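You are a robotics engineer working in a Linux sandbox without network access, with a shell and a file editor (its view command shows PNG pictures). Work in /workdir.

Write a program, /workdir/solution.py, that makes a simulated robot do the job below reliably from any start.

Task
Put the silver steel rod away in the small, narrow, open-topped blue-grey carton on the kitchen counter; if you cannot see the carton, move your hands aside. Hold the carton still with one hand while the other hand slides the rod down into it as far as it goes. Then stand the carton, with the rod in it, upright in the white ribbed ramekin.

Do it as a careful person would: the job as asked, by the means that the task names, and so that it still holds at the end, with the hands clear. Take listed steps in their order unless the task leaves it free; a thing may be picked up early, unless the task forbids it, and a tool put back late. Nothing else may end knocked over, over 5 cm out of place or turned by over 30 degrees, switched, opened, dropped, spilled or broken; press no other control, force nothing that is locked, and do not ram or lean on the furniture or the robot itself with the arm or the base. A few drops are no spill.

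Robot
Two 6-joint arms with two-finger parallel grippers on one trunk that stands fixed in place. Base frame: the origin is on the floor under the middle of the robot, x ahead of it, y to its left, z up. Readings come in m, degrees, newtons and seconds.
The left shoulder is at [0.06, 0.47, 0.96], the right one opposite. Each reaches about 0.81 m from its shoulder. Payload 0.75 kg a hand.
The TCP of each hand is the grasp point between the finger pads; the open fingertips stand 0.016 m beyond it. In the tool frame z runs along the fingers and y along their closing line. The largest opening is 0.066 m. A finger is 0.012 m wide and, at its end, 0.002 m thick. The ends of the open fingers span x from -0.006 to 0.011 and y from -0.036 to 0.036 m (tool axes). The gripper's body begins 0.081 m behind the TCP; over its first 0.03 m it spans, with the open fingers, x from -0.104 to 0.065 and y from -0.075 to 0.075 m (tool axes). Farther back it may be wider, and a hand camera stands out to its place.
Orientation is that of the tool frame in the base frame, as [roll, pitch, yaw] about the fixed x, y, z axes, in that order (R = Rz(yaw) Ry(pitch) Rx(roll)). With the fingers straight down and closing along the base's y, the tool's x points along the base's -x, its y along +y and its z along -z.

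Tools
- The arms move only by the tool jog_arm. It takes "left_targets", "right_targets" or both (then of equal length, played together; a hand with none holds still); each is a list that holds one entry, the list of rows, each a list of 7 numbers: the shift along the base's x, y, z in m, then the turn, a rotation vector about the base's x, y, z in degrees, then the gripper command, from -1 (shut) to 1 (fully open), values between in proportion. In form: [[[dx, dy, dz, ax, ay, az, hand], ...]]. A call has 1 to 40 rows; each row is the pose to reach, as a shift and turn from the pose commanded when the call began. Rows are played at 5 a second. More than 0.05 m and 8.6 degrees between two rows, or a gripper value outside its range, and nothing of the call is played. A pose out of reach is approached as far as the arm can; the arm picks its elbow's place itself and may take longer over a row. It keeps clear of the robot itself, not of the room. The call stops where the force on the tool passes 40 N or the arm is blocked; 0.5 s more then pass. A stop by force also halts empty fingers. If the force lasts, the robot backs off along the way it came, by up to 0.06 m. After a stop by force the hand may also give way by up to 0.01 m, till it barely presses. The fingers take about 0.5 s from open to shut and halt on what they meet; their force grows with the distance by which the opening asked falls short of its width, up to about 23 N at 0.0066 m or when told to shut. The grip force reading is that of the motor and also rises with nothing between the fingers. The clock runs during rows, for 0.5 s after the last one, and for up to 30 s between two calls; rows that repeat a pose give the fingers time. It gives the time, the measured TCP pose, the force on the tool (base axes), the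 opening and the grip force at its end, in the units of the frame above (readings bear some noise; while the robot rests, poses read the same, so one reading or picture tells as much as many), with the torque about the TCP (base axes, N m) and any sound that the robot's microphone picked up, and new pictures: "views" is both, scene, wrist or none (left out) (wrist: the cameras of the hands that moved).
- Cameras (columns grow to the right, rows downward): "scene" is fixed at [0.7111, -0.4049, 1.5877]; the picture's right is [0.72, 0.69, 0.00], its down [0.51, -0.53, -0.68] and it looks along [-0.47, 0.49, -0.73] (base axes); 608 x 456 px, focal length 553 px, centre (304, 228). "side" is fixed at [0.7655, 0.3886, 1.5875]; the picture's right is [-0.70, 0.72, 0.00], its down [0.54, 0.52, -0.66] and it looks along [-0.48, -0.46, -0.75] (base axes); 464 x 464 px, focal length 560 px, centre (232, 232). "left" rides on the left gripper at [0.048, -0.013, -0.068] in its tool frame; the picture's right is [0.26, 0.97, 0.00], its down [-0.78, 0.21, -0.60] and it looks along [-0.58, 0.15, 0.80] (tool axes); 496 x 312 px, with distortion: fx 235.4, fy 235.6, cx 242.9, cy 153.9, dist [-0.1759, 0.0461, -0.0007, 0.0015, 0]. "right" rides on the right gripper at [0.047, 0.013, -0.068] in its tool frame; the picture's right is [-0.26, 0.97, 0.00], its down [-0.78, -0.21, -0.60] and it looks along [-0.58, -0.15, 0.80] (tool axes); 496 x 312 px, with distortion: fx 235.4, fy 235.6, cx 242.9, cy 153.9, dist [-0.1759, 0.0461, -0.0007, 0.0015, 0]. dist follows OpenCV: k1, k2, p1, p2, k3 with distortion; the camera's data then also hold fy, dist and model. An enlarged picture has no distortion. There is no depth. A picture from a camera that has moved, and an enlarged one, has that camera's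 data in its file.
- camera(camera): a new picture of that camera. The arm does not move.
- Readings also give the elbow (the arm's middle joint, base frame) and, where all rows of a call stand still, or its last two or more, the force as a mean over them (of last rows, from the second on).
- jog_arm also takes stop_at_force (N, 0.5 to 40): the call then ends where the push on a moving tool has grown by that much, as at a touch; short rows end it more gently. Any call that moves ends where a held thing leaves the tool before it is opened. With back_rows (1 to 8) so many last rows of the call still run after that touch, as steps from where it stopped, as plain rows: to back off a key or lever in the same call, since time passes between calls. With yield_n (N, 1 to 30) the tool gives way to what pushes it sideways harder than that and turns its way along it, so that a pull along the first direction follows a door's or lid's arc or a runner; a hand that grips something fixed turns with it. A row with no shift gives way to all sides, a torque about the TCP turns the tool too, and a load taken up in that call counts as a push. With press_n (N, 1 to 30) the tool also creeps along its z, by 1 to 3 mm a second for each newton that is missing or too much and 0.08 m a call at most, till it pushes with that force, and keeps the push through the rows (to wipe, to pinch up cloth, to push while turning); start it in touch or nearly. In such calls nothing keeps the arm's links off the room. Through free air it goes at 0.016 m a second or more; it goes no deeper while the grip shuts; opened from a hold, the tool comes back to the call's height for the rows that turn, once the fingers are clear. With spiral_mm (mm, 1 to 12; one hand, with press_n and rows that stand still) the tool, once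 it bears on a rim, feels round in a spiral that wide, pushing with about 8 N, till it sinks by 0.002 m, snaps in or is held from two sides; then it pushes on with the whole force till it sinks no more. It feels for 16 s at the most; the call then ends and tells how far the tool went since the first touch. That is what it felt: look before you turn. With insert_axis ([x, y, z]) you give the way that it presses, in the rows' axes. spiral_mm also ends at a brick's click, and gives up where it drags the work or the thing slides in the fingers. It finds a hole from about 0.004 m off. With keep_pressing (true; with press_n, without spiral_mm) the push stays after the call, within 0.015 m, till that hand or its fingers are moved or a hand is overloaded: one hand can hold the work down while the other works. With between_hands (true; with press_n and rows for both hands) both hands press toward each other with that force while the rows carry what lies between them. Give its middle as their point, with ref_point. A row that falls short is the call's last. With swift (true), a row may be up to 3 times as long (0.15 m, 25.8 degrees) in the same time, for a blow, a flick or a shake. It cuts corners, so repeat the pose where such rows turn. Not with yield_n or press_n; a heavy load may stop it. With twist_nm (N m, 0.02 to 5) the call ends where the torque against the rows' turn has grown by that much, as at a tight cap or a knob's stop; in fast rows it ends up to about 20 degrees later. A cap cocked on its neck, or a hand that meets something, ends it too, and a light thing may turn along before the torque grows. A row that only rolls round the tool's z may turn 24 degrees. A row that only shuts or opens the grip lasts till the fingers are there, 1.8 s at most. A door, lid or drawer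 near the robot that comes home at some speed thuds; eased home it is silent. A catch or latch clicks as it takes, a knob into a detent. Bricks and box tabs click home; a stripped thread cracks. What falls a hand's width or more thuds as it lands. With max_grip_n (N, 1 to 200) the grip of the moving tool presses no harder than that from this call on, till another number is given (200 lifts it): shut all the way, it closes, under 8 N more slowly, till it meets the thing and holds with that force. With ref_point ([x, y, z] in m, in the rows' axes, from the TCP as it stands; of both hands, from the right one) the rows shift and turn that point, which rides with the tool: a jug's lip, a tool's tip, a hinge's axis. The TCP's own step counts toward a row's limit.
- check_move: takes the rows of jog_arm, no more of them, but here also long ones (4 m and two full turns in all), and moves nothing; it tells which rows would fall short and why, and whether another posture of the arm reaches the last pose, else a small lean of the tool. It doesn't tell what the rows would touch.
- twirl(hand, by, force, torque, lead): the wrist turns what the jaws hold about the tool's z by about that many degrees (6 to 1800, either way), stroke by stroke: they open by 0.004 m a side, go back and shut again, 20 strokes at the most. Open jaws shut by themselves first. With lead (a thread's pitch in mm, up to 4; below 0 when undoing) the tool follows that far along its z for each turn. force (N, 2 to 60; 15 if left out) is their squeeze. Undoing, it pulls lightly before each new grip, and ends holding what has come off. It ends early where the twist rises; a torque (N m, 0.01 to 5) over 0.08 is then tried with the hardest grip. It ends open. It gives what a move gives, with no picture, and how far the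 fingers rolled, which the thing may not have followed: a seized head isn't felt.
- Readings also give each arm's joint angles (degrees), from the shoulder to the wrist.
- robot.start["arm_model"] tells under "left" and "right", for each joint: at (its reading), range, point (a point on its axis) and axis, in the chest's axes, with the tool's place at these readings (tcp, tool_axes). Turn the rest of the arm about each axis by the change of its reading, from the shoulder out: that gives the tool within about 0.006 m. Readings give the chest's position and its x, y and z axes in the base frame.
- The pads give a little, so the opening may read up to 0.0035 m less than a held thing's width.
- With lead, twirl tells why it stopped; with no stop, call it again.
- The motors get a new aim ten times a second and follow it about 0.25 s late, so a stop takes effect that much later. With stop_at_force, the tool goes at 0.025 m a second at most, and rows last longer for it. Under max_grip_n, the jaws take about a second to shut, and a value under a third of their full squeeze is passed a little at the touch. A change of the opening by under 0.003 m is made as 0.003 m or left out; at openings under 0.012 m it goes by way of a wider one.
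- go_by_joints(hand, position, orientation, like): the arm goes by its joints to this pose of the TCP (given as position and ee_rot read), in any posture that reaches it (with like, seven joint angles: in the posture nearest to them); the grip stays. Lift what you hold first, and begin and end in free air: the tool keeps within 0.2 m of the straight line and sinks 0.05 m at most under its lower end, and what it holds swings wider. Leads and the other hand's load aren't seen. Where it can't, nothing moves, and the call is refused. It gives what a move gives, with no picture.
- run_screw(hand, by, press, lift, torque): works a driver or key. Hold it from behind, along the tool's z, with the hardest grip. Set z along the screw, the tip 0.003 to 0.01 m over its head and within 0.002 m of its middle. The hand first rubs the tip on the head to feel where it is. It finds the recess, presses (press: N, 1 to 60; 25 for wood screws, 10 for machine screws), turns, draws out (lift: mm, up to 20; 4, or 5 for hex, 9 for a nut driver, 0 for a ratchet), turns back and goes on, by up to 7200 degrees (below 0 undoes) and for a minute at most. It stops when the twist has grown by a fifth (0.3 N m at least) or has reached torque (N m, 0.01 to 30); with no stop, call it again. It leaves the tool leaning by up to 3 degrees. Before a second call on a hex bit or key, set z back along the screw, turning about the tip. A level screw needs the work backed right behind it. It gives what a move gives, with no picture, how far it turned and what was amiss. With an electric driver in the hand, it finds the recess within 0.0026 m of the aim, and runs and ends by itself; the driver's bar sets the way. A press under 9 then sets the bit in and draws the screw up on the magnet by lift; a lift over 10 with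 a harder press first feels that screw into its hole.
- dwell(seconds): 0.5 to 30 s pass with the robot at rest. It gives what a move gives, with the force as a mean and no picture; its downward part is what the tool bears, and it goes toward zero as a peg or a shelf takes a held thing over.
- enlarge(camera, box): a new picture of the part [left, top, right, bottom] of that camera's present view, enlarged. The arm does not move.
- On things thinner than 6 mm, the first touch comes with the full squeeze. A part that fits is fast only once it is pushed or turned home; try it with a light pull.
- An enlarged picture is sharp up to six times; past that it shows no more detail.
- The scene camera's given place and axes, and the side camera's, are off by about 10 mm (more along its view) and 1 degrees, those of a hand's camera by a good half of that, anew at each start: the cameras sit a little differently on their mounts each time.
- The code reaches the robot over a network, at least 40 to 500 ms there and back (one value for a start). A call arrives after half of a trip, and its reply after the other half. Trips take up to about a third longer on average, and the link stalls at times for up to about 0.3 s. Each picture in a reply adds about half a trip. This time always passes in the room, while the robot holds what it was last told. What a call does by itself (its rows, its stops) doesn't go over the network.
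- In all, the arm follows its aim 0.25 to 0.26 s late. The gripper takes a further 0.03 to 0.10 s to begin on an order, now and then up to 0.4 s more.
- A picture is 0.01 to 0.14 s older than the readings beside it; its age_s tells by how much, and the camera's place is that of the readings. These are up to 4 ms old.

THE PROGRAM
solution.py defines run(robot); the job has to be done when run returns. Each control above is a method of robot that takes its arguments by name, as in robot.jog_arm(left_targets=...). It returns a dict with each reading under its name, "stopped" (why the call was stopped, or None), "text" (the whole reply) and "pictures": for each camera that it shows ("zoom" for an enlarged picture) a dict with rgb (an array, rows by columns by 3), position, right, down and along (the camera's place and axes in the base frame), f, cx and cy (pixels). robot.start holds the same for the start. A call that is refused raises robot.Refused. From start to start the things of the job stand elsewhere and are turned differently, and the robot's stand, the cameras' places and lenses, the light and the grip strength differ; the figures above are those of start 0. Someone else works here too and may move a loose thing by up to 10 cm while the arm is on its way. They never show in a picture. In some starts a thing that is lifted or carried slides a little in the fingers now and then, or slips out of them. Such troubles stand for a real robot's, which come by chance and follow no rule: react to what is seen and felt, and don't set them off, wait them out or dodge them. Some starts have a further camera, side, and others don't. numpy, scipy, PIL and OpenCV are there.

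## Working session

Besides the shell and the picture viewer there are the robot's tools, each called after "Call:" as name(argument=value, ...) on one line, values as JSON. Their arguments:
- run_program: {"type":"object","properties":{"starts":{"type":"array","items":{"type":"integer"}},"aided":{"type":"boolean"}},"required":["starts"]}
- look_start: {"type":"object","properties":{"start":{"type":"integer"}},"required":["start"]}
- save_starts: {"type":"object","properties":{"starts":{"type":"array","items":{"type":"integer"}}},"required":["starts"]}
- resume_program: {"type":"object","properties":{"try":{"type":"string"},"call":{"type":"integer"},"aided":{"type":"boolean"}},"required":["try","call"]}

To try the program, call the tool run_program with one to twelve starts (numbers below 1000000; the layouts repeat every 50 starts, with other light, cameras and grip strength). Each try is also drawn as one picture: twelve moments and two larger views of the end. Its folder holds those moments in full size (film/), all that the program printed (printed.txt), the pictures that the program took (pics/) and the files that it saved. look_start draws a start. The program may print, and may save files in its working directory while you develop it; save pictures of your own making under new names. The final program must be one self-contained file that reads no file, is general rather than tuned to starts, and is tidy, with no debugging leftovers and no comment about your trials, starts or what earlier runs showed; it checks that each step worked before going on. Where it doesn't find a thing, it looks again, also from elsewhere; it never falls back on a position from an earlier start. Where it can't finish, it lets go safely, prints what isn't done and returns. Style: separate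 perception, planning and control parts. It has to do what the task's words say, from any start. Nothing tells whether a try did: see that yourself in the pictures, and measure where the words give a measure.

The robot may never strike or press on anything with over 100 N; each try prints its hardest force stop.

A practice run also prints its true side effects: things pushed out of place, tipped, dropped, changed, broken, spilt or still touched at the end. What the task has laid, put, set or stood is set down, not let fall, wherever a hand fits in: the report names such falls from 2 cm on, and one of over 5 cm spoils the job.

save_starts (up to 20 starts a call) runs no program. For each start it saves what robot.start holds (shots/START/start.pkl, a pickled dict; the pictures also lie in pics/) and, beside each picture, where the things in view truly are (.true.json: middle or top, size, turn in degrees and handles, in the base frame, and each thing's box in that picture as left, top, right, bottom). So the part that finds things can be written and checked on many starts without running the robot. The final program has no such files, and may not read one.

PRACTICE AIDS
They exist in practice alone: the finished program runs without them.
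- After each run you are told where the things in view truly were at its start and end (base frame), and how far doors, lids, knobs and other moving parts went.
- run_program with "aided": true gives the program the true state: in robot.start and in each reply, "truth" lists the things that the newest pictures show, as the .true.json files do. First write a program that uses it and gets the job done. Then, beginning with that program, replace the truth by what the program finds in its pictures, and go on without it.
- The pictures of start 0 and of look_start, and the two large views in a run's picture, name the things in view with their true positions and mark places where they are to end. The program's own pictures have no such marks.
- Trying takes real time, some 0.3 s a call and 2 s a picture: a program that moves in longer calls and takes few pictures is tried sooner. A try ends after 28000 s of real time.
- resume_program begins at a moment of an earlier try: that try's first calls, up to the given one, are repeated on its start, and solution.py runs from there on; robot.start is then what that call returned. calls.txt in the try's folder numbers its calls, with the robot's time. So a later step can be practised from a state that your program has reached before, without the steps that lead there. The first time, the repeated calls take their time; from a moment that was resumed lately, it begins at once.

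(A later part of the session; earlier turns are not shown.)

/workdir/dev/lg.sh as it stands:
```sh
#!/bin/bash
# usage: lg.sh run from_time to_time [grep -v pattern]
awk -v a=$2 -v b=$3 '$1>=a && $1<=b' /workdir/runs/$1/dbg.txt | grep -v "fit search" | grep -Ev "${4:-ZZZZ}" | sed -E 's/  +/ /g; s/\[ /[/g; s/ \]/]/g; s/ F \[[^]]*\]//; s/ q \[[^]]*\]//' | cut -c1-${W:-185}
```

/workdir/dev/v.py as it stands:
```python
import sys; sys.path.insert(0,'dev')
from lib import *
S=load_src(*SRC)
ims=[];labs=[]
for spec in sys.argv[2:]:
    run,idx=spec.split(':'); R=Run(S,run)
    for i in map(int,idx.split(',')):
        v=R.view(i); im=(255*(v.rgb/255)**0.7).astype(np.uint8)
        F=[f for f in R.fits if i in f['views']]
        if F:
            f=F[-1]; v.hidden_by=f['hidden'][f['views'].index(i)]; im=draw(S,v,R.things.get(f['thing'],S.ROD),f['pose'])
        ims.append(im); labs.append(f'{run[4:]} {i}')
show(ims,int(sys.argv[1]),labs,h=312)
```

```bash
cd /workdir && W=230 dev/lg.sh 020_start60 100 165 "at \[" | head -40; echo ------; W=230 dev/lg.sh 020_start58 370 760 "at \[|let_go|withdraw" | head -120
```

```text
 103.1 > find #33 ramekin carton rod
 103.1 fit examine ramekin [14] q 0.36 seen 1.00 m 0.28 mid [0.3631 -0.1782 0.913] z [0. 0. 1.] yaw 0 d [-0.3 0. 0.] [0. 0. 0.] TRUE [0. -1. -0.] 90.0 0
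 103.1 fit examine ramekin [15] q 0.04 seen 1.00 m 0.03 mid [0.2923 -0.1283 0.913] z [0. 0. 1.] yaw 0 d [0.7 6.4 0.] [0. 0. 0.] TRUE [-71. 49. -0.] 90.0 0
 103.1 fit examine ramekin [16] q 0.11 seen 1.00 m 0.09 mid [0.5985 0.0223 0.913] z [0. 0. 1.] yaw 0 d [2.5 -3.8 0.] [0. 0. 0.] TRUE [236. 199. -0.] 90.0 0
 103.1 fit examine carton [18] q 0.63 seen 1.00 m 0.48 mid [0.6026 0.0436 0.925] z [0. 0. 1.] yaw 22 d [-0. 0.2 0.] [0. 0. 0.] TRUE [1. -0. 0.] 23.0 0
 103.1 fit examine carton [18] q 0.63 seen 1.00 m 0.48 mid [0.6026 0.0436 0.925] z [0. 0. 1.] yaw 22 d [-0. 0. 0.] [0. 0. -22.9] TRUE [1. -0. 0.] 23.0 0
 103.1 fit examine carton [19] q 0.16 seen 0.79 m 0.12 mid [0.3939 -0.1677 0.925] z [0. 0. 1.] yaw 110 d [2.1 0.2 0.] [0. 0. 12.9] TRUE [-208. -212. 0.] 23.0 0
 103.1 fit examine carton [19] q 0.16 seen 0.75 m 0.11 mid [0.3922 -0.1636 0.925] z [0. 0. 1.] yaw 117 d [-1.7 4.1 0.] [0. 0. -17.6] TRUE [-210. -208. 0.] 23.0 0
 103.1 fit examine carton [20] q 0.17 seen 1.00 m 0.13 mid [0.4121 0.1672 0.901] z [-1. 0.01 0.] yaw -91 d [-0.2 0.8 0.] [0. -0. 0.8] TRUE [-190. 123. -24.] 23.0 0
 103.1 fit examine carton [20] q 0.17 seen 1.00 m 0.13 mid [0.4121 0.1672 0.901] z [-1. 0.008 0.] yaw -90 d [-0. 0.1 0.] [-0. -0. 44.5] TRUE [-190. 123. -24.] 23.0 0
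 103.1 fit examine rod [22] q 0.52 seen 1.00 m 0.40 mid [0.3909 0.1495 0.8955] z [-1. 0.005 0.] yaw 180 d [3.5 -1. 0.] [0. 0. -0.9] TRUE [1. -1. 0.] -90.0 90
 103.1 fit examine rod [22] q 0.43 seen 1.00 m 0.33 mid [0.3894 0.1492 0.8955] z [0.999 0.05 -0.] yaw -177 d [-1.5 -0.3 0.] [-0. -0. 3.1] TRUE [-1. -1. 0.] -90.0 90
 103.1 fit examine rod [23] q 0.19 seen 0.89 m 0.14 mid [0.3269 -0.2728 0.8955] z [0.016 -1. 0.] yaw -89 d [1.1 8.2 0.] [-0. 0. 1.4] TRUE [-63. -423. 0.] -90.0 90
 103.1 fit examine rod [23] q 0.17 seen 0.90 m 0.12 mid [0.3258 -0.273 0.8955] z [-0.026 1. -0.] yaw -89 d [-1.1 -0.2 0.] [0. 0. 0.5] TRUE [-64. -423. 0.] -90.0 90
 103.1 fit examine rod [24] q 0.15 seen 0.59 m 0.10 mid [0.3318 -0.1462 0.8955] z [-0.047 0.999 0.] yaw 93 d [-2.2 -12.2 0.] [0. 0. -7.3] TRUE [-58. -296. 0.] -90.0 90
 103.1 fit examine rod [24] q 0.11 seen 0.65 m 0.08 mid [0.3308 -0.1405 0.8955] z [0.04 -0.999 -0.] yaw 92 d [-1. 5.7 0.] [-0. 0. -0.4] TRUE [-59. -290. 0.] -90.0 90
 103.1 fit examine rod [25] q 0.11 seen 1.00 m 0.08 mid [0.3981 -0.1148 0.8955] z [0.779 -0.627 0.] yaw -39 d [-5.1 -3.7 0.] [-0. -0. -4.8] TRUE [8. -265. 0.] -90.0 90
 103.1 fit examine rod [25] q 0.13 seen 1.00 m 0.10 mid [0.4004 -0.1138 0.8955] z [-0.742 0.67 -0.] yaw -42 d [2.3 0.9 0.] [-0. -0. -3.2] TRUE [10. -264. 0.] -90.0 90
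 103.1 rss 256 front 0.3 clutter [[0.48, -0.51], [0.48, -0.48], [0.48, -0.45], [0.48, -0.42], [0.48, -0.36], [0.51, -0.51], [0.51, -0.48], [0.51, -0.45], [0.51, -0.42], [0.51, -0.39], [0.51, -0.36], [0.54, -0.51], [0.54, -0.48], [
 103.1 > move #46 left carton p45 w32 c2.5 
 103.1 > take #46 left carton p45 w32 c2.5
 138.1 fit shift_of carton [26, 27] q 0.58 seen 1.88 m 0.50 mid [0.6027 0.0433 0.925] z [0. 0. 1.] yaw 23 d [0.1 -0.4 0.] [0. 0. 0.5] TRUE [1. -1. 0.] 23.0 0
 138.1 fit shift_of carton [26, 27] q 0.58 seen 1.87 m 0.50 mid [0.6027 0.0433 0.925] z [0. 0. 1.] yaw 22 d [0. 0. 0.] [0. 0. -22.6] TRUE [1. -1. 0.] 23.0 0
 146.9 fit shift_of carton [28, 29] q 0.58 seen 2.00 m 0.51 mid [0.6028 0.0426 0.925] z [0. 0. 1.] yaw 22 d [0.1 -0.6 0.] [0. 0. -0.1] TRUE [1. -1. 0.] 23.0 0
 146.9 fit shift_of carton [28, 29] q 0.58 seen 2.00 m 0.51 mid [0.6028 0.0426 0.925] z [0. 0. 1.] yaw 22 d [-0. -0. 0.] [0. 0. 22.3] TRUE [1. -1. 0.] 23.0 0
 159.5 > close #58 left 
 161.7 < close None 0.0346
 161.7 PRINT Trouble: the fingers did not get the carton as planned.
 161.7 > withdraw #59 
 161.7 > let_go #59 left
------
 370.2 SOUND heard: thud
 372.0 > close #164 right 
 374.2 < close None 0.0
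 374.2 PRINT Trouble: FORCED DROP 0.065 short of the goal.
 389.0 > find #170 ramekin carton rod
 389.0 fit examine ramekin [76] q 0.43 seen 1.00 m 0.33 mid [0.3389 -0.2119 0.913] z [0. 0. 1.] yaw 0 d [-0.4 0.2 0.] [0. 0. 0.] TRUE [-1. -2. -0.] 2.0 0
 389.0 > glance #173 
 415.9 fit examine carton [79, 78, 80] q 0.13 seen 2.35 m 0.11 mid [0.3635 -0.121 0.925] z [0. 0. 1.] yaw 85 d [1.7 30.9 0.] [0. 0. 2.2] TRUE [-4. -20. 19.] -43.0 90
 415.9 fit examine carton [79, 78, 80] q 0.44 seen 2.57 m 0.39 mid [0.3653 -0.1025 0.906] z [0.084 0.996 0.] yaw 85 d [1.8 18.6 0.] [0. 0. -49.8] TRUE [-2. -1. 0.] -43.0 90
 415.9 fit rod_in_carton rod [82] q 0.51 seen 0.99 m 0.39 mid [0.3667 -0.0596 0.9024] z [0.029 -0.998 -0.05] yaw -93 d [-3.2 -0.3 1.] [-2.1 -1.8 -0.] TRUE [1. -13. 5.] 3.0 89
 415.9 rss 261 front 0.25 clutter [[0.45, -0.48], [0.57, -0.45], [0.63, -0.42], [0.63, -0.39], [0.66, -0.45], [0.66, -0.42], [0.66, -0.39], [0.69, -0.45], [0.69, -0.42], [0.78, -0.51], [0.78, -0.48], [0.81, -0.51], [0.81, -0.48]]
 415.9 > move #184 left carton p45 w22 c0.6 
 415.9 > take #184 left carton p45 w22 c0.6
 433.9 fit shift_of carton [83, 84] q 0.51 seen 1.95 m 0.44 mid [0.3654 -0.1015 0.906] z [0.075 0.997 0.] yaw 86 d [0.1 1. 0.] [-0. 0. 0.5] TRUE [-2. -1. 0.] -43.0 90
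 433.9 fit shift_of carton [83, 84] q 0.51 seen 1.95 m 0.44 mid [0.3654 -0.1014 0.906] z [0.074 0.997 0.] yaw 86 d [-0.1 0.1 0.] [0. -0. -4.2] TRUE [-2. -0. 0.] -43.0 90
 443.0 fit shift_of carton [85, 86] q 0.48 seen 1.94 m 0.42 mid [0.3656 -0.1019 0.906] z [0.074 0.997 0.] yaw 86 d [0.2 -0.4 0.] [-0. -0. 0.] TRUE [-1. -1. 0.] -43.0 90
 443.0 fit shift_of carton [85, 86] q 0.48 seen 1.94 m 0.42 mid [0.3655 -0.1019 0.906] z [0.074 0.997 0.] yaw 86 d [-0.1 -0. 0.] [0. -0. -4.3] TRUE [-1. -1. 0.] -43.0 90
 452.4 > close #194 left 
 454.8 < close None 0.021
 454.8 fit take carton [87, 88] q 0.40 seen 1.73 m 0.34 mid [0.3674 -0.1017 0.906] z [0.044 0.999 0.] yaw -3 d [1.2 0.3 0.] [-0. -0. 1.8] TRUE [-2. -1. -1.] -16.0 90
 454.8 > carry #197 left 
 457.9 fit slip_in carton [89, 90] q 0.47 seen 1.72 m 0.40 mid [0.3675 -0.1016 0.9144] z [0.051 0.999 0.016] yaw 106 d [1.4 -0.5 0.5] [0.2 0.3 -0.2] TRUE [-3. 0. -2.] 51.0 90
 480.2 fit slip_in carton [91, 92] q 0.40 seen 1.49 m 0.33 mid [0.4628 0.0112 0.9398] z [-0.024 -0.017 1.] yaw -100 d [-2.1 -1.9 0.1] [0.3 -0.3 0.9] TRUE [-2. -2. 2.] -100.0 2
 480.2 fit slip_in carton [91, 92] q 0.40 seen 1.49 m 0.34 mid [0.463 0.0114 0.9395] z [-0.032 -0.017 0.999] yaw -98 d [0.4 -2.1 2.4] [1.9 16.8 0.2] TRUE [-2. -2. 1.] -100.0 2
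 480.2 > feel_down #208 left 
 488.6 < feel_down 0.00886226814416136 0.0208
 488.6 PRINT Trouble: the carton did not touch down where it should.
 488.6 > put_back #211 left
 511.9 > feel_down #218 left 
 524.1 < feel_down -0.00024933494671097386 0.0208
 538.2 > find #229 ramekin carton rod
 538.2 fit examine ramekin [94] q 0.43 seen 1.00 m 0.33 mid [0.3388 -0.2119 0.913] z [0. 0. 1.] yaw 0 d [-0. -0.1 0.] [0. 0. 0.] TRUE [-1. -2. -0.] 2.0 0
 538.2 > glance #232 
 564.6 fit examine carton [97, 96, 98] q 0.47 seen 2.92 m 0.42 mid [0.3702 -0.1016 0.9058] z [0.061 0.998 0.] yaw 13 d [2.1 0.3 0.] [-0. 0. -1.1] TRUE [-2. -1. -0.] -93.0 90
 564.6 fit examine carton [97, 96, 98] q 0.46 seen 2.91 m 0.42 mid [0.3702 -0.1016 0.906] z [0.062 0.998 0.] yaw 86 d [-0. -0. 0.] [-0. -0. -3.5] TRUE [-2. -1. 0.] -93.0 90
 564.6 fit rod_in_carton rod [100] q 0.52 seen 0.96 m 0.40 mid [0.3711 -0.0466 0.8989] z [0.087 -0.994 -0.06] yaw -93 d [0.4 -1.5 0.3] [-2.7 -2. 0.] TRUE [0. -10. 3.] -168.0 89
 564.6 rss 269 front 0.25 clutter [[0.45, -0.48], [0.57, -0.45], [0.63, -0.42], [0.63, -0.39], [0.66, -0.45], [0.66, -0.42], [0.66, -0.39], [0.69, -0.45], [0.69, -0.42], [0.78, -0.51], [0.78, -0.48], [0.81, -0.51], [0.81, -0.48]]
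 564.6 > move #243 left carton p45 w22 c0.4 
 564.6 > take #243 left carton p45 w22 c0.4
 584.5 fit shift_of carton [101, 102] q 0.52 seen 1.94 m 0.45 mid [0.3699 -0.101 0.9058] z [0.059 0.998 0.] yaw 13 d [-0.3 0.7 0.] [0. -0. 0.1] TRUE [-2. 0. -0.] -93.0 90
 584.5 fit shift_of carton [101, 102] q 0.51 seen 1.94 m 0.44 mid [0.3699 -0.1011 0.906] z [0.059 0.998 0.] yaw 87 d [-0. -0.1 0.] [-0. 0. -48.4] TRUE [-2. -0. 0.] -93.0 90
 593.8 fit shift_of carton [103, 104] q 0.50 seen 1.95 m 0.44 mid [0.3699 -0.101 0.9058] z [0.063 0.998 0.] yaw 13 d [-0. -0. 0.] [-0. 0. -0.2] TRUE [-2. 0. -0.] -93.0 90
 593.8 fit shift_of carton [103, 104] q 0.49 seen 1.94 m 0.42 mid [0.3699 -0.101 0.906] z [0.06 0.998 0.] yaw 87 d [0. 0. 0.] [-0. -0. -48.5] TRUE [-2. 0. 0.] -93.0 90
 608.5 > close #256 left 
 610.9 < close None 0.0208
 610.9 fit take carton [105, 106] q 0.38 seen 1.71 m 0.33 mid [0.3694 -0.1008 0.9058] z [0.058 0.998 0.] yaw 168 d [0.3 0.2 0.] [0. -0. 0.3] TRUE [-3. 0. -0.] 32.0 90
 610.9 > carry #259 left 
 614.1 fit slip_in carton [107, 108] q 0.45 seen 1.70 m 0.38 mid [0.3703 -0.1013 0.917] z [0.061 0.998 0.007] yaw 85 d [1.1 0.2 0.5] [-0.2 0.2 0.] TRUE [-3. 1. -1.] 90.0 90
 636.0 fit slip_in carton [109, 110] q 0.44 seen 1.44 m 0.37 mid [0.4621 0.0111 0.9375] z [-0.006 -0.013 1.] yaw -99 d [-3. -1.5 0.4] [0.4 0.1 -0.1] TRUE [-2. -2. 0.] -100.0 1
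 636.0 > feel_down #270 left 
 648.6 < feel_down 0.0005856478782846376 0.0208
 650.1 SOUND heard: thud
 662.2 > find #281 ramekin carton rod
 662.2 fit examine ramekin [112] q 0.43 seen 1.00 m 0.33 mid [0.3389 -0.212 0.913] z [0. 0. 1.] yaw 0 d [0. -0. 0.] [0. 0. 0.] TRUE [-1. -2. -0.] 2.0 0
 662.2 fit examine carton [114] q 0.12 seen 1.00 m 0.09 mid [0.4777 0.0092 0.925] z [0. 0. 1.] yaw -106 d [18.5 -2.6 0.] [0. 0. -6.] TRUE [3. 15. 19.] 69.0 90
 662.2 fit examine carton [114] q 0.57 seen 0.84 m 0.42 mid [0.4733 -0.0075 0.906] z [-0.246 -0.969 0.] yaw -104 d [-4.5 -16.7 0.] [-0. 0. -14.2] TRUE [-2. -2. 0.] 69.0 90
 662.2 fit rod_in_carton rod [116] q 0.19 seen 1.00 m 0.15 mid [0.4655 -0.0351 0.9145] z [0.229 0.973 0.013] yaw -107 d [-1.4 -2.4 -0.2] [2.5 -0.1 0.] TRUE [25. 92. 18.] -59.0 90
 662.2 fit examine rod [117] q 0.14 seen 0.74 m 0.10 mid [0.4707 0.0007 0.8955] z [-0.878 -0.479 0.] yaw -151 d [10. -3.1 0.] [0. 0. 19.6] TRUE [31. 128. -1.] -59.0 90
 662.2 fit examine rod [117] q 0.14 seen 0.74 m 0.10 mid [0.4719 0.0004 0.8955] z [0.876 0.482 -0.] yaw -151 d [1.2 -0.3 0.] [0. -0. 0.2] TRUE [32. 127. -1.] -59.0 90
 662.2 fit examine rod [118] q 0.47 seen 1.00 m 0.36 mid [0.4383 -0.128 0.8955] z [0.854 0.52 0.] yaw 31 d [0.5 -0.6 0.] [0. 0. 0.1] TRUE [-2. -1. -1.] -59.0 90
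 662.2 fit examine rod [118] q 0.39 seen 1.00 m 0.30 mid [0.4387 -0.1277 0.8955] z [-0.88 -0.476 -0.] yaw 28 d [0.3 0.3 0.] [-0. 0. -2.9] TRUE [-1. -1. -1.] -59.0 90
 662.2 fit examine rod [119] q 0.10 seen 1.00 m 0.08 mid [0.2974 -0.0276 0.8955] z [-0.135 0.991 0.] yaw 98 d [-1.5 3.1 0.] [0. 0. -8.] TRUE [-143. 99. -1.] -59.0 90
 662.2 fit examine rod [119] q 0.09 seen 1.00 m 0.07 mid [0.2994 -0.0295 0.8955] z [0.119 -0.993 -0.] yaw 97 d [2. -1.8 0.] [-0. 0. -0.9] TRUE [-141. 98. -1.] -59.0 90
 662.2 fit examine rod [120] q 0.20 seen 0.65 m 0.13 mid [0.4741 -0.0366 0.8955] z [0.249 -0.969 0.] yaw -76 d [-2.2 -0.7 0.] [0. 0. 9.4] TRUE [34. 90. -1.] -59.0 90
 662.2 fit examine rod [120] q 0.19 seen 0.62 m 0.13 mid [0.4743 -0.0354 0.8955] z [-0.263 0.965 -0.] yaw -75 d [0.1 1.2 0.] [0. 0. 0.8] TRUE [34. 92. -1.] -59.0 90
 662.2 fit examine rod [121] q 0.17 seen 1.00 m 0.13 mid [0.503 0.4333 0.8955] z [0.844 -0.537 0.] yaw -32 d [-13.6 8.5 0.] [0. 0. -10.4] TRUE [63. 560. -1.] -59.0 90
 662.2 fit examine rod [121] q 0.16 seen 1.00 m 0.13 mid [0.5059 0.4314 0.8955] z [-0.875 0.484 -0.] yaw -29 d [2.8 -1.9 0.] [0. -0. 3.5] TRUE [66. 558. -1.] -59.0 90
 662.2 rss 285 front 0.25 clutter [[0.45, -0.48], [0.57, -0.45], [0.63, -0.42], [0.63, -0.39], [0.66, -0.45], [0.66, -0.42], [0.66, -0.39], [0.69, -0.45], [0.69, -0.42], [0.78, -0.51], [0.78, -0.48], [0.81, -0.51], [0.81, -0.48]]
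 662.2 > move #292 right rod p13 w11 c7.6 
 662.2 > take #292 right rod p13 w11 c7.6
 691.8 fit shift_of rod [122, 123] q 0.54 seen 1.40 m 0.44 mid [0.4382 -0.1279 0.8955] z [0.856 0.517 0.] yaw 31 d [-0.1 0.1 0.] [-0. 0. -0.2] TRUE [-2. -1. -1.] -59.0 90
 691.8 fit shift_of rod [122, 123] q 0.41 seen 1.40 m 0.34 mid [0.4381 -0.1283 0.8955] z [-0.881 -0.473 -0.] yaw 28 d [-0.1 -0.4 0.] [-0. -0. -2.9] TRUE [-2. -1. -1.] -59.0 90
 697.9 fit shift_of rod [124, 125] q 0.55 seen 1.59 m 0.46 mid [0.4382 -0.1278 0.8955] z [0.857 0.516 0.] yaw 31 d [0. 0. 0.] [-0. -0. -0.1] TRUE [-2. -1. -1.] -59.0 90
 697.9 fit shift_of rod [124, 125] q 0.44 seen 1.60 m 0.37 mid [0.4381 -0.128 0.8955] z [-0.881 -0.473 -0.] yaw 28 d [-0.2 -0.2 0.] [-0. 0. -2.8] TRUE [-2. -1. -1.] -59.0 90
 704.0 > close #303 right 
 705.6 < close None 0.01
 705.6 fit take rod [126, 127] q 0.44 seen 0.92 m 0.33 mid [0.4279 -0.1163 0.8955] z [0.481 0.877 -0.] yaw -43 d [-0.7 1.5 0.] [-0. 0. 1.6] TRUE [-1. -1. 0.] -29.0 90
 705.6 > carry #306 right 
 708.7 fit slip_in rod [128, 129] q 0.48 seen 0.93 m 0.36 mid [0.4281 -0.1153 0.9102] z [0.484 0.875 -0.001] yaw -129 d [0.7 -0.6 0.2] [0.1 0.2 0.] TRUE [-2. -0. -1.] -29.0 90
 708.7 fit slip_in rod [128, 129] q 0.48 seen 0.92 m 0.36 mid [0.428 -0.115 0.91] z [0.484 0.875 0.001] yaw 126 d [1. -0.8 0.4] [0.2 0.3 -0.] TRUE [-2. 0. -1.] -29.0 90
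 725.2 fit slip_in rod [130, 131] q 0.44 seen 1.26 m 0.35 mid [0.3381 0.007 0.9127] z [-1. 0.001 0.019] yaw -177 d [-0.3 -0.7 -0.5] [-0. -0.2 -0.] TRUE [-2. -2. -0.] 92.0 89
 725.2 fit slip_in rod [130, 131] q 0.44 seen 1.26 m 0.36 mid [0.3382 0.0071 0.9127] z [-1. -0.002 0.023] yaw -179 d [0.7 -0.6 3.9] [-0.1 -8.5 -0.2] TRUE [-2. -2. -0.] 92.0 89
 725.2 > feel_down #315 right 
 737.8 < feel_down 0.0003091877231451469 0.01
 752.6 > find #325 ramekin carton rod
 752.6 fit examine ramekin [133] q 0.43 seen 1.00 m 0.33 mid [0.3389 -0.2119 0.913] z [0. 0. 1.] yaw 0 d [0. 0.1 0.] [0. 0. 0.] TRUE [-1. -2. -0.] 2.0 0
 752.6 fit examine carton [135] q 0.55 seen 1.00 m 0.43 mid [0.4733 -0.0072 0.906] z [-0.245 -0.97 0.] yaw -104 d [0.1 0.3 0.] [-0. 0. 0.1] TRUE [-2. -1. 0.] 69.0 90
 752.6 fit examine carton [135] q 0.55 seen 1.00 m 0.43 mid [0.4733 -0.0072 0.906] z [-0.247 -0.969 0.] yaw -104 d [-0. -0. 0.] [0. -0. 75.7] TRUE [-2. -1. 0.] 69.0 90
 752.6 fit rod_in_carton rod [137] q 0.19 seen 1.00 m 0.14 mid [0.4649 -0.0345 0.905] z [0.227 0.966 -0.122] yaw 73 d [0.2 -3.1 0.1] [2.5 -0.1 -0.] TRUE [123. -47. 9.] 90.0 90
 752.6 fit examine rod [138] q 0.43 seen 1.00 m 0.33 mid [0.3402 0.0104 0.8955] z [-1. -0. 0.] yaw -180 d [0.2 0.7 0.] [-0. 0. 0.] TRUE [-2. -2. -1.] 90.0 90
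 752.6 fit examine rod [138] q 0.37 seen 1.00 m 0.28 mid [0.3392 0.0125 0.8955] z [1. 0.001 -0.] yaw -180 d [-1. 2. 0.] [-0. 0. 0.] TRUE [-3. 0. -1.] 90.0 90
 752.6 fit examine rod [139] q 0.38 seen 1.00 m 0.29 mid [0.3398 0.0126 0.8955] z [1. -0.001 0.] yaw -0 d [-5.2 -1. 0.] [0. 0. 3.5] TRUE [-2. 1. -1.] 90.0 90
 752.6 fit examine rod [139] q 0.44 seen 1.00 m 0.34 mid [0.3402 0.0105 0.8955] z [-1. 0.002 -0.] yaw -0 d [0.4 -2.1 0.] [0. 0. -0.] TRUE [-2. -2. -1.] 90.0 90
 752.6 fit examine rod [140] q 0.17 seen 1.00 m 0.13 mid [0.5021 0.4246 0.8955] z [-0.924 0.383 0.] yaw 157 d [-10.5 -0.1 0.] [0. 0. 3.9] TRUE [160. 413. -1.] 90.0 90
 752.6 fit examine rod [140] q 0.20 seen 1.00 m 0.15 mid [0.5028 0.4291 0.8955] z [0.906 -0.423 -0.] yaw 155 d [0.7 4.5 0.] [-0. 0. -2.5] TRUE [161. 417. -1.] 90.0 90
 752.6 fit examine rod [141] q 0.17 seen 0.66 m 0.11 mid [0.4734 -0.0365 0.8955] z [0.265 -0.964 0.] yaw -75 d [-1.9 2.3 0.] [0. 0. 8.4] TRUE [131. -48. -1.] 90.0 90
 752.6 fit examine rod [141] q 0.17 seen 0.66 m 0.11 mid [0.4732 -0.0344 0.8955] z [-0.286 0.958 -0.] yaw -73 d [-0.2 2.1 0.] [0. 0. 1.3] TRUE [131. -46. -1.] 90.0 90
 752.6 fit examine rod [142] q 0.21 seen 1.00 m 0.16 mid [0.3803 0.3836 0.8955] z [0.899 -0.438 0.] yaw -26 d [-3.5 4.4 0.] [0. -0. -11.3] TRUE [38. 372. -1.] 90.0 90
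 752.6 fit examine rod [142] q 0.20 seen 1.00 m 0.15 mid [0.3741 0.3883 0.8955] z [-0.916 0.401 -0.] yaw -24 d [-6.3 4.7 0.] [-0. 0. 2.3] TRUE [32. 376. -1.] 90.0 90
 752.6 rss 295 front 0.25 clutter [[0.45, -0.48], [0.57, -0.45], [0.63, -0.42], [0.63, -0.39], [0.66, -0.45], [0.66, -0.42], [0.66, -0.39], [0.69, -0.45], [0.69, -0.42], [0.78, -0.51], [0.78, -0.48], [0.81, -0.51], [0.81, -0.48]]
 752.6 PRINT Trouble: the things lie where the hands cannot work with them.
 752.6 PRINT Not done: the rod is not in the carton, the carton does not stand upright in the ramekin
 752.6 cpu 137.90566272200002 calls 336 pictures 143 rss 295
```

```bash
cd /workdir && python dev/v.py 4 020_start58:82,89,90,91,92,100,109,110 && W=200 dev/lg.sh 020_start58 476 490 "fit"; W=200 dev/lg.sh 020_start58 634 655 "fit"
```

```text
 480.2 #206 left at [0.4627 0.022 0.9569] miss [0.1 1.2 -0.1] [1.1 -0.5 0.3] w 0.0208
 480.2 > feel_down #208 left 
 485.5 #209 left at [0.4606 0.0193 0.9516] miss [0.2 -1.7 3.8] [-0.4 -0.5 0.2] w 0.0208
 487.6 #210 left at [0.4599 0.0207 0.9507] miss [-0.4 -0.4 3.1] [-0.3 -0.1 -0.1] w 0.0208
 488.6 < feel_down 0.00886226814416136 0.0208
 488.6 PRINT Trouble: the carton did not touch down where it should.
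 488.6 > withdraw #211 
 488.6 > put_back #211 left
 636.0 #268 left at [0.4625 0.0206 0.9553] miss [0.5 0.3 -1.4] [1. -0.3 0.4] w 0.0208
 636.0 > feel_down #270 left 
 639.1 #271 left at [0.4612 0.0194 0.9523] miss [0.6 -0.3 3.6] [-0.2 -0.5 0.1] w 0.0208
 641.1 #272 left at [0.4589 0.0197 0.9493] miss [-1.7 0. 1.] [-0.1 0. -0.3] w 0.0208
 643.2 #273 left at [0.461 0.0194 0.9443] miss [0.4 -0.3 -1.] [-0. 0.2 0.2] w 0.0208
 645.3 #274 left at [0.4616 0.0189 0.9432] miss [1. -0.8 3.] [-0.6 0. 0.2] w 0.0208
 647.4 #275 left at [0.4612 0.0193 0.9433] miss [0.6 -0.4 4.1] [-0.4 0. 0.3] w 0.0208
 648.6 < feel_down 0.0005856478782846376 0.0208
 648.6 > let_go #276 left
 650.1 SOUND heard: thud
 653.9 #279 left at [0.4666 0.0518 0.9741] miss [0.8 -0.1 -1.8] [0.1 -0. -0.4] w 0.0488
```

View /workdir/view/a.png

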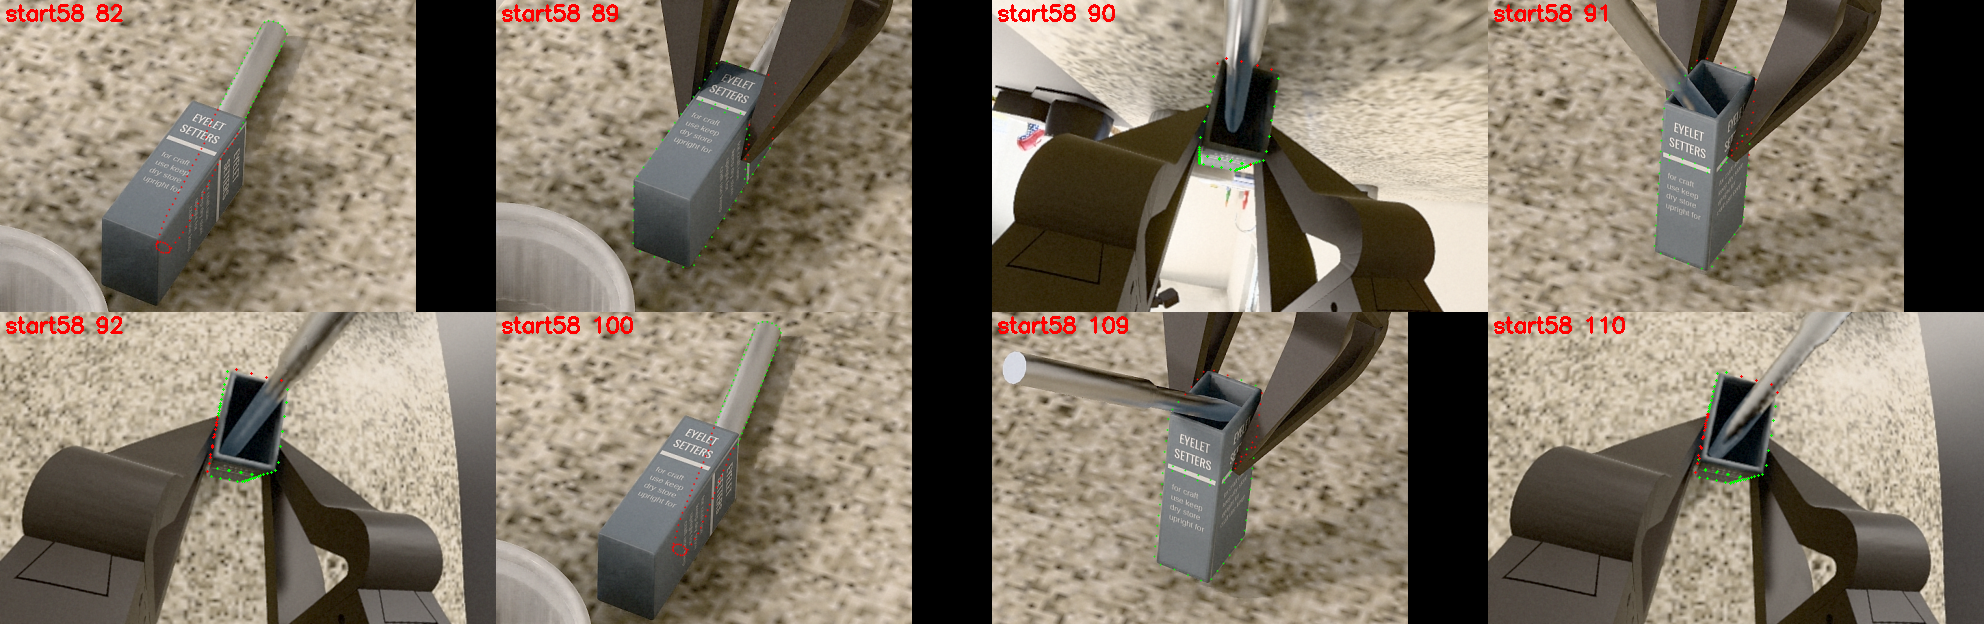

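```bash
cd /workdir && W=200 dev/lg.sh 020_start64 444 520 "at \[|let_go|withdraw" | head -30; cat dev/t45.py dev/t23.py; W=200 dev/lg.sh 020_start63 446 600 "at \[|let_go|withdraw" | head -30
```

```text
 444.1 < close None 0.0
 444.1 PRINT Trouble: FORCED DROP 0.050 short of the goal.
 457.6 > find #219 ramekin carton rod
 457.6 fit examine ramekin [98] q 0.41 seen 0.84 m 0.30 mid [0.4646 -0.1882 0.913] z [0. 0. 1.] yaw 0 d [0.2 1.8 0.] [0. 0. 0.] TRUE [2. 5. -0.] 175.0 0
 457.6 > glance #222 
 482.7 fit examine carton [100, 101, 102] q 0.06 seen 2.73 m 0.05 mid [0.4678 -0.131 0.925] z [0. 0. 1.] yaw 53 d [-4.4 10.9 0.] [0. 0. -19.1] TRUE [-8. -35. 19.] -87.0 90
 482.7 fit examine carton [100, 101, 102] q 0.46 seen 2.61 m 0.41 mid [0.4756 -0.0919 0.906] z [0.032 0.999 0.] yaw 88 d [7.8 39.1 0.] [-0. -0. 43.2] TRUE [-0. 4. 0.] -87.0 90
 482.7 fit rod_in_carton rod [104] q 0.58 seen 1.00 m 0.45 mid [0.4785 -0.0367 0.8993] z [-0.065 -0.998 -0.014] yaw -86 d [0.2 2.9 0.6] [-3.8 0.6 0.] TRUE [1. 7. 2.] -3.0 89
 482.7 rss 271 front 0.35 clutter [[0.51, -0.42], [0.54, -0.45], [0.6, -0.51], [0.75, -0.36], [0.75, -0.33], [0.78, -0.39], [0.78, -0.36]]
 482.7 > move #233 left carton p45 w22 c2.6 
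 482.7 > take #233 left carton p45 w22 c2.6
 499.8 fit shift_of carton [105, 106] q 0.47 seen 1.67 m 0.40 mid [0.4749 -0.092 0.906] z [0.012 1. 0.] yaw 89 d [-0.8 -0.1 0.] [0. 0. 1.1] TRUE [-1. 4. 0.] -87.0 90
 499.8 fit shift_of carton [105, 106] q 0.47 seen 1.67 m 0.40 mid [0.4748 -0.092 0.906] z [0.011 1. 0.] yaw 89 d [-0. -0. 0.] [-0. -0. -45.6] TRUE [-1. 4. 0.] -87.0 90
 507.4 fit shift_of carton [107, 108] q 0.46 seen 1.57 m 0.39 mid [0.475 -0.092 0.906] z [0.012 1. 0.] yaw 89 d [0.2 0. 0.] [0. 0. 0.] TRUE [-1. 4. 0.] -87.0 90
 507.4 fit shift_of carton [107, 108] q 0.46 seen 1.57 m 0.39 mid [0.4751 -0.092 0.906] z [0.014 1. 0.] yaw 89 d [0.1 -0.1 0.] [-0. -0. -0.8] TRUE [-1. 4. 0.] -87.0 90
 515.0 > close #243 left 
 517.4 < close None 0.021
 517.4 fit take carton [109, 110] q 0.26 seen 0.93 m 0.20 mid [0.4738 -0.0942 0.906] z [0.065 0.998 0.] yaw -4 d [-1.7 -2.2 0.] [0. 0. -3.1] TRUE [-0. 1. -3.] -4.0 91
 517.4 > carry #246 left 
 517.4 PRINT Trouble: there is no way to carry the carton.
 517.4 > put_back #246 left
# planner on fallen things
import sys; sys.path.insert(0,'dev')
from t23 import *
import t33
P=pickle.load(open('dev/packing.pkl','rb')); TH={t.name:t for t in (S.CARTON,S.ROD,S.RAMEKIN)}
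def case(kind,n):
    rg=np.random.default_rng(n); front,clutter,poses,*_=P[n%40]
    w=S.World(front,clutter,{TH[k]:v for k,v in poses.items()})
    while True:
        c=w.poses[S.CARTON][:3,3]; r=S.place(w.poses[S.ROD],S.ROD.middle); m=w.poses[S.RAMEKIN][:3,3]
        if kind=='rod':
            p=r+rg.random()*(c-r)+rg.normal(size=3)*.05
            v=w.with_pose(S.ROD,S.lying_rod(p,rg.random()*6.28)); g=(S.ROD,)
        else:
            v=S.replace(w,poses=w.poses|{S.ROD:S.rod_in_carton(w.poses[S.CARTON],0)}) if kind=='packed' else w
            p=c+rg.random()**2*(m-c)+rg.normal(size=3)*.03; p[2]=.89
            v=v.with_pose(S.CARTON,S.standing(p,rg.random()*360)@S.frame(-p)@S.resting_cartons(p)[4+8*rg.integers(2)]); g=v.group(S.CARTON)
        if S.gap(v.body(*g),v.body_without(*g))>0 and p[0]>front+.025 and np.linalg.norm((p-m)[:2])>.05: return v
if __name__=='__main__':
  for n in range(int(sys.argv[2]),int(sys.argv[3])):
    v=case(sys.argv[1],n); th=S.ROD if sys.argv[1]=='rod' else S.CARTON; g=v.group(th)
    t33.chain(v,'%d at %s h%.0f gap c%.0f m%.0f'%(n,S.place(v.poses[th],th.middle)[:2].round(2),S.heading_of(v.poses[th][:3,2]),1000*S.gap(v.body(S.ROD),v.body(S.CARTON)),1000*S.gap(v.body(*g),v.body(S.RAMEKIN))))
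import sys,json; sys.path.insert(0,'dev')
from lib import *
S=load_src('p1_geometry.py','p2a_calib.py','p2b_things.py','p3_planning.py')
def world(s):
    T={}
    for f in glob.glob(f'shots/{s}/pics/*.true.json'):
        for t in json.load(open(f))['things']: T.setdefault(t['name'],t)
    P=true_poses(S,T); rod=T['eyelet setter']['centre']; P[S.ROD]=S.lying_rod(rod,np.pi)
    b=[rod[0]+.31,rod[1]-.6]
    return S.World(rod[0]-.08,S.balls([*b,.92,.04],[*b,1.04,.04],4),P)
if __name__=='__main__':
  for s in range(40):
    w=world(s); t=time.time(); c,p=S.plan_packing(w); t1=time.time()-t
    G=S.grasps(w,S.CARTON)
    d=lambda g:'%s h%.0f p%.0f c%.1f'%(g.hand[0],S.heading_of(np.cross((w.poses[g.thing]@g.offset)[:3,1],S.UP)),np.degrees(np.arcsin(-g.offset[2,2])),g.cost)
    print(s,w.poses[S.CARTON][:2,3],w.poses[S.RAMEKIN][:2,3],'pack %.1f'%c,d(p[0]) if p else '','| %d'%len(G),d(G[0]) if G else None,'t %.1f %.1f'%(t1,time.time()-t-t1))
  for q in S.SURVEY: b=S.arm_body('right',q,.066); print((b[:,2]-b[:,3]).min(),S.forward('right',q)[:3,3])
 459.1 > find #222 ramekin carton rod
 459.1 fit examine ramekin [98] q 0.45 seen 1.00 m 0.35 mid [0.5671 -0.1776 0.913] z [0. 0. 1.] yaw 0 d [-0.1 0.1 0.] [0. 0. 0.] TRUE [-4. 2. -0.] 72.0 0
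 459.1 > glance #225 
 484.7 fit examine carton [101, 100, 102] q 0.19 seen 2.35 m 0.17 mid [0.5372 -0.1245 0.925] z [0. 0. 1.] yaw -97 d [-2.7 -5.8 0.] [0. 0. 8.3] TRUE [-2. -2. -3.] -90.0 15
 484.7 fit examine carton [101, 100, 102] q 0.19 seen 2.33 m 0.17 mid [0.5367 -0.1237 0.925] z [0. 0. 1.] yaw 87 d [-0.6 0.7 0.] [0. 0. -3.] TRUE [-2. -2. -3.] -90.0 15
 484.7 fit examine carton [101, 100, 103] q 0.14 seen 1.79 m 0.12 mid [0.5438 -0.1324 0.906] z [0.273 -0.962 0.] yaw -74 d [3.7 1.8 0.] [0. -0. 2.9] TRUE [5. -10. -22.] -90.0 15
 484.7 fit examine carton [101, 100, 103] q 0.19 seen 2.31 m 0.17 mid [0.5366 -0.1237 0.925] z [0. 0. 1.] yaw 87 d [-7.1 8.7 0.] [0. 0. -3.5] TRUE [-2. -2. -3.] -90.0 15
 484.7 fit examine carton [100] q 0.25 seen 0.90 m 0.19 mid [0.7464 -0.4892 0.925] z [0. 0. 1.] yaw 99 d [6.4 -9.8 0.] [0. 0. -0.2] TRUE [207. -367. -3.] -90.0 15
 484.7 fit examine carton [100] q 0.26 seen 0.93 m 0.19 mid [0.7593 -0.5074 0.925] z [0. 0. 1.] yaw -18 d [12.9 -18.1 0.] [0. 0. -18.5] TRUE [220. -385. -3.] -90.0 15
 484.7 fit examine carton [100] q 0.33 seen 0.68 m 0.23 mid [0.623 -0.363 0.901] z [0.405 -0.914 0.] yaw 24 d [-1.6 7.2 0.] [-0. -0. 0.1] TRUE [84. -241. -27.] -90.0 15
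 484.7 fit examine carton [100] q 0.26 seen 0.85 m 0.19 mid [0.6137 -0.3559 0.906] z [0.379 -0.925 0.] yaw -68 d [-9.3 7.1 0.] [0. 0. 67.3] TRUE [75. -234. -22.] -90.0 15
 484.7 > tour #235 
 593.5 fit examine carton [101, 100, 114, 117] q 0.20 seen 3.25 m 0.18 mid [0.5365 -0.1234 0.925] z [0. 0. 1.] yaw -94 d [-3.5 -4.7 0.] [0. 0. 11.8] TRUE [-3. -1. -3.] -90.0 15
 593.5 fit examine carton [101, 100, 114, 117] q 0.19 seen 3.26 m 0.18 mid [0.5366 -0.1235 0.925] z [0. 0. 1.] yaw 86 d [0.1 -0.1 0.] [0. 0. 41.4] TRUE [-2. -2. -3.] -90.0 15
 593.5 fit examine carton [101, 100, 114, 118] q 0.14 seen 2.55 m 0.13 mid [0.5424 -0.1337 0.906] z [0.336 -0.942 0.] yaw -70 d [1.8 0.9 0.] [0. 0. 11.3] TRUE [3. -12. -22.] -90.0 15
 593.5 fit examine carton [101, 100, 114, 118] q 0.20 seen 3.22 m 0.18 mid [0.5366 -0.1234 0.925] z [0. 0. 1.] yaw 86 d [-5.8 10.2 0.] [0. 0. -3.5] TRUE [-2. -1. -3.] -90.0 15
 593.5 fit examine carton [110, 113, 100] q 0.18 seen 2.76 m 0.16 mid [0.6954 -0.4138 0.925] z [0. 0. 1.] yaw 128 d [0.3 -0.1 0.] [0. 0. 0.7] TRUE [156. -292. -3.] -90.0 15
 593.5 fit examine carton [110, 113, 100] q 0.18 seen 2.76 m 0.16 mid [0.6955 -0.4139 0.925] z [0. 0. 1.] yaw 128 d [0.1 -0.1 0.] [0. 0. -6.8] TRUE [157. -292. -3.] -90.0 15
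 593.5 fit examine carton [101, 100, 114, 119] q 0.10 seen 1.58 m 0.09 mid [0.5577 -0.1571 0.906] z [-0.117 -0.993 0.] yaw -97 d [-1.7 5.7 0.] [-0. 0. -20.4] TRUE [19. -35. -22.] -90.0 15
 593.5 fit examine carton [101, 100, 114, 119] q 0.21 seen 2.88 m 0.19 mid [0.5369 -0.1235 0.925] z [0. 0. 1.] yaw 87 d [-20.7 33.7 0.] [0. 0. -3.2] TRUE [-2. -1. -3.] -90.0 15
 593.5 PRINT Trouble: the carton is not to be seen.
 593.5 > find #269 ramekin carton rod
 593.5 fit examine ramekin [121] q 0.45 seen 1.00 m 0.35 mid [0.567 -0.1776 0.913] z [0. 0. 1.] yaw 0 d [-0.1 0. 0.] [0. 0. 0.] TRUE [-4. 2. -0.] 72.0 0
 593.5 > glance #272 
```

```bash
cd /workdir && python dev/v.py 4 020_start63:100,101,102,114 020_start64:100,101,109,110; cat dev/t33.py
```

```text
import sys; sys.path.insert(0,'dev')
from t23 import *
d=lambda w,g:'%s p%.0f w%.0f c%.1f'%(g.hand[0],np.degrees(np.arcsin(-g.offset[2,2])),g.width*1000,g.cost)
def elbow(h,poses): return np.degrees(min(q[2] for q in S.straight(h,poses)))
def chain(w,tag):
    out=[]; t=time.time()
    for k in range(7):
        if not w.undone(): out.append('DONE'); break
        r=S.plan_next(w)
        if r is None: out.append('STUCK'); break
        if r[0]=='pack':
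            hold,pick=r[1]; c=S.plan_packing(w)[0]
            w=S.replace(w,poses=w.poses|{S.ROD:S.rod_in_carton(w.poses[S.CARTON],0)})
            c2,p=S.plan_carry(w,[hold],S.ramekin_goals(w)); c2-=hold.cost; txt='pack %s %.1f'%(d(w,hold),c)
            if c2<S.REGRASP: txt+=' carry %.1f e%.0f'%(c2,elbow('right',[w.poses[S.CARTON]@hold.offset,*p.stages,p.goal@p.grasp.offset])); w=w.with_pose(S.CARTON,p.goal)
        else:
            g=r[1][0] if r[0]=='move' else r[1][0].grasp; goals=r[1][1] if r[0]=='move' else S.ramekin_goals(w)
            c,p=S.plan_carry(w,[g],goals); c-=g.cost; txt='%s %s %s %.1f e%.0f'%(r[0],g.thing.name[0],d(w,g),c,elbow(g.hand,[w.poses[g.thing]@g.offset,*p.stages,p.goal@p.grasp.offset])); w=w.with_pose(g.thing,p.goal)
        out.append(txt)
    print(tag,' | '.join(out),'t%.0f'%(time.time()-t),flush=True)
if __name__=='__main__':
    for s in range(int(sys.argv[1]),int(sys.argv[2])): chain(world(s),s)
```

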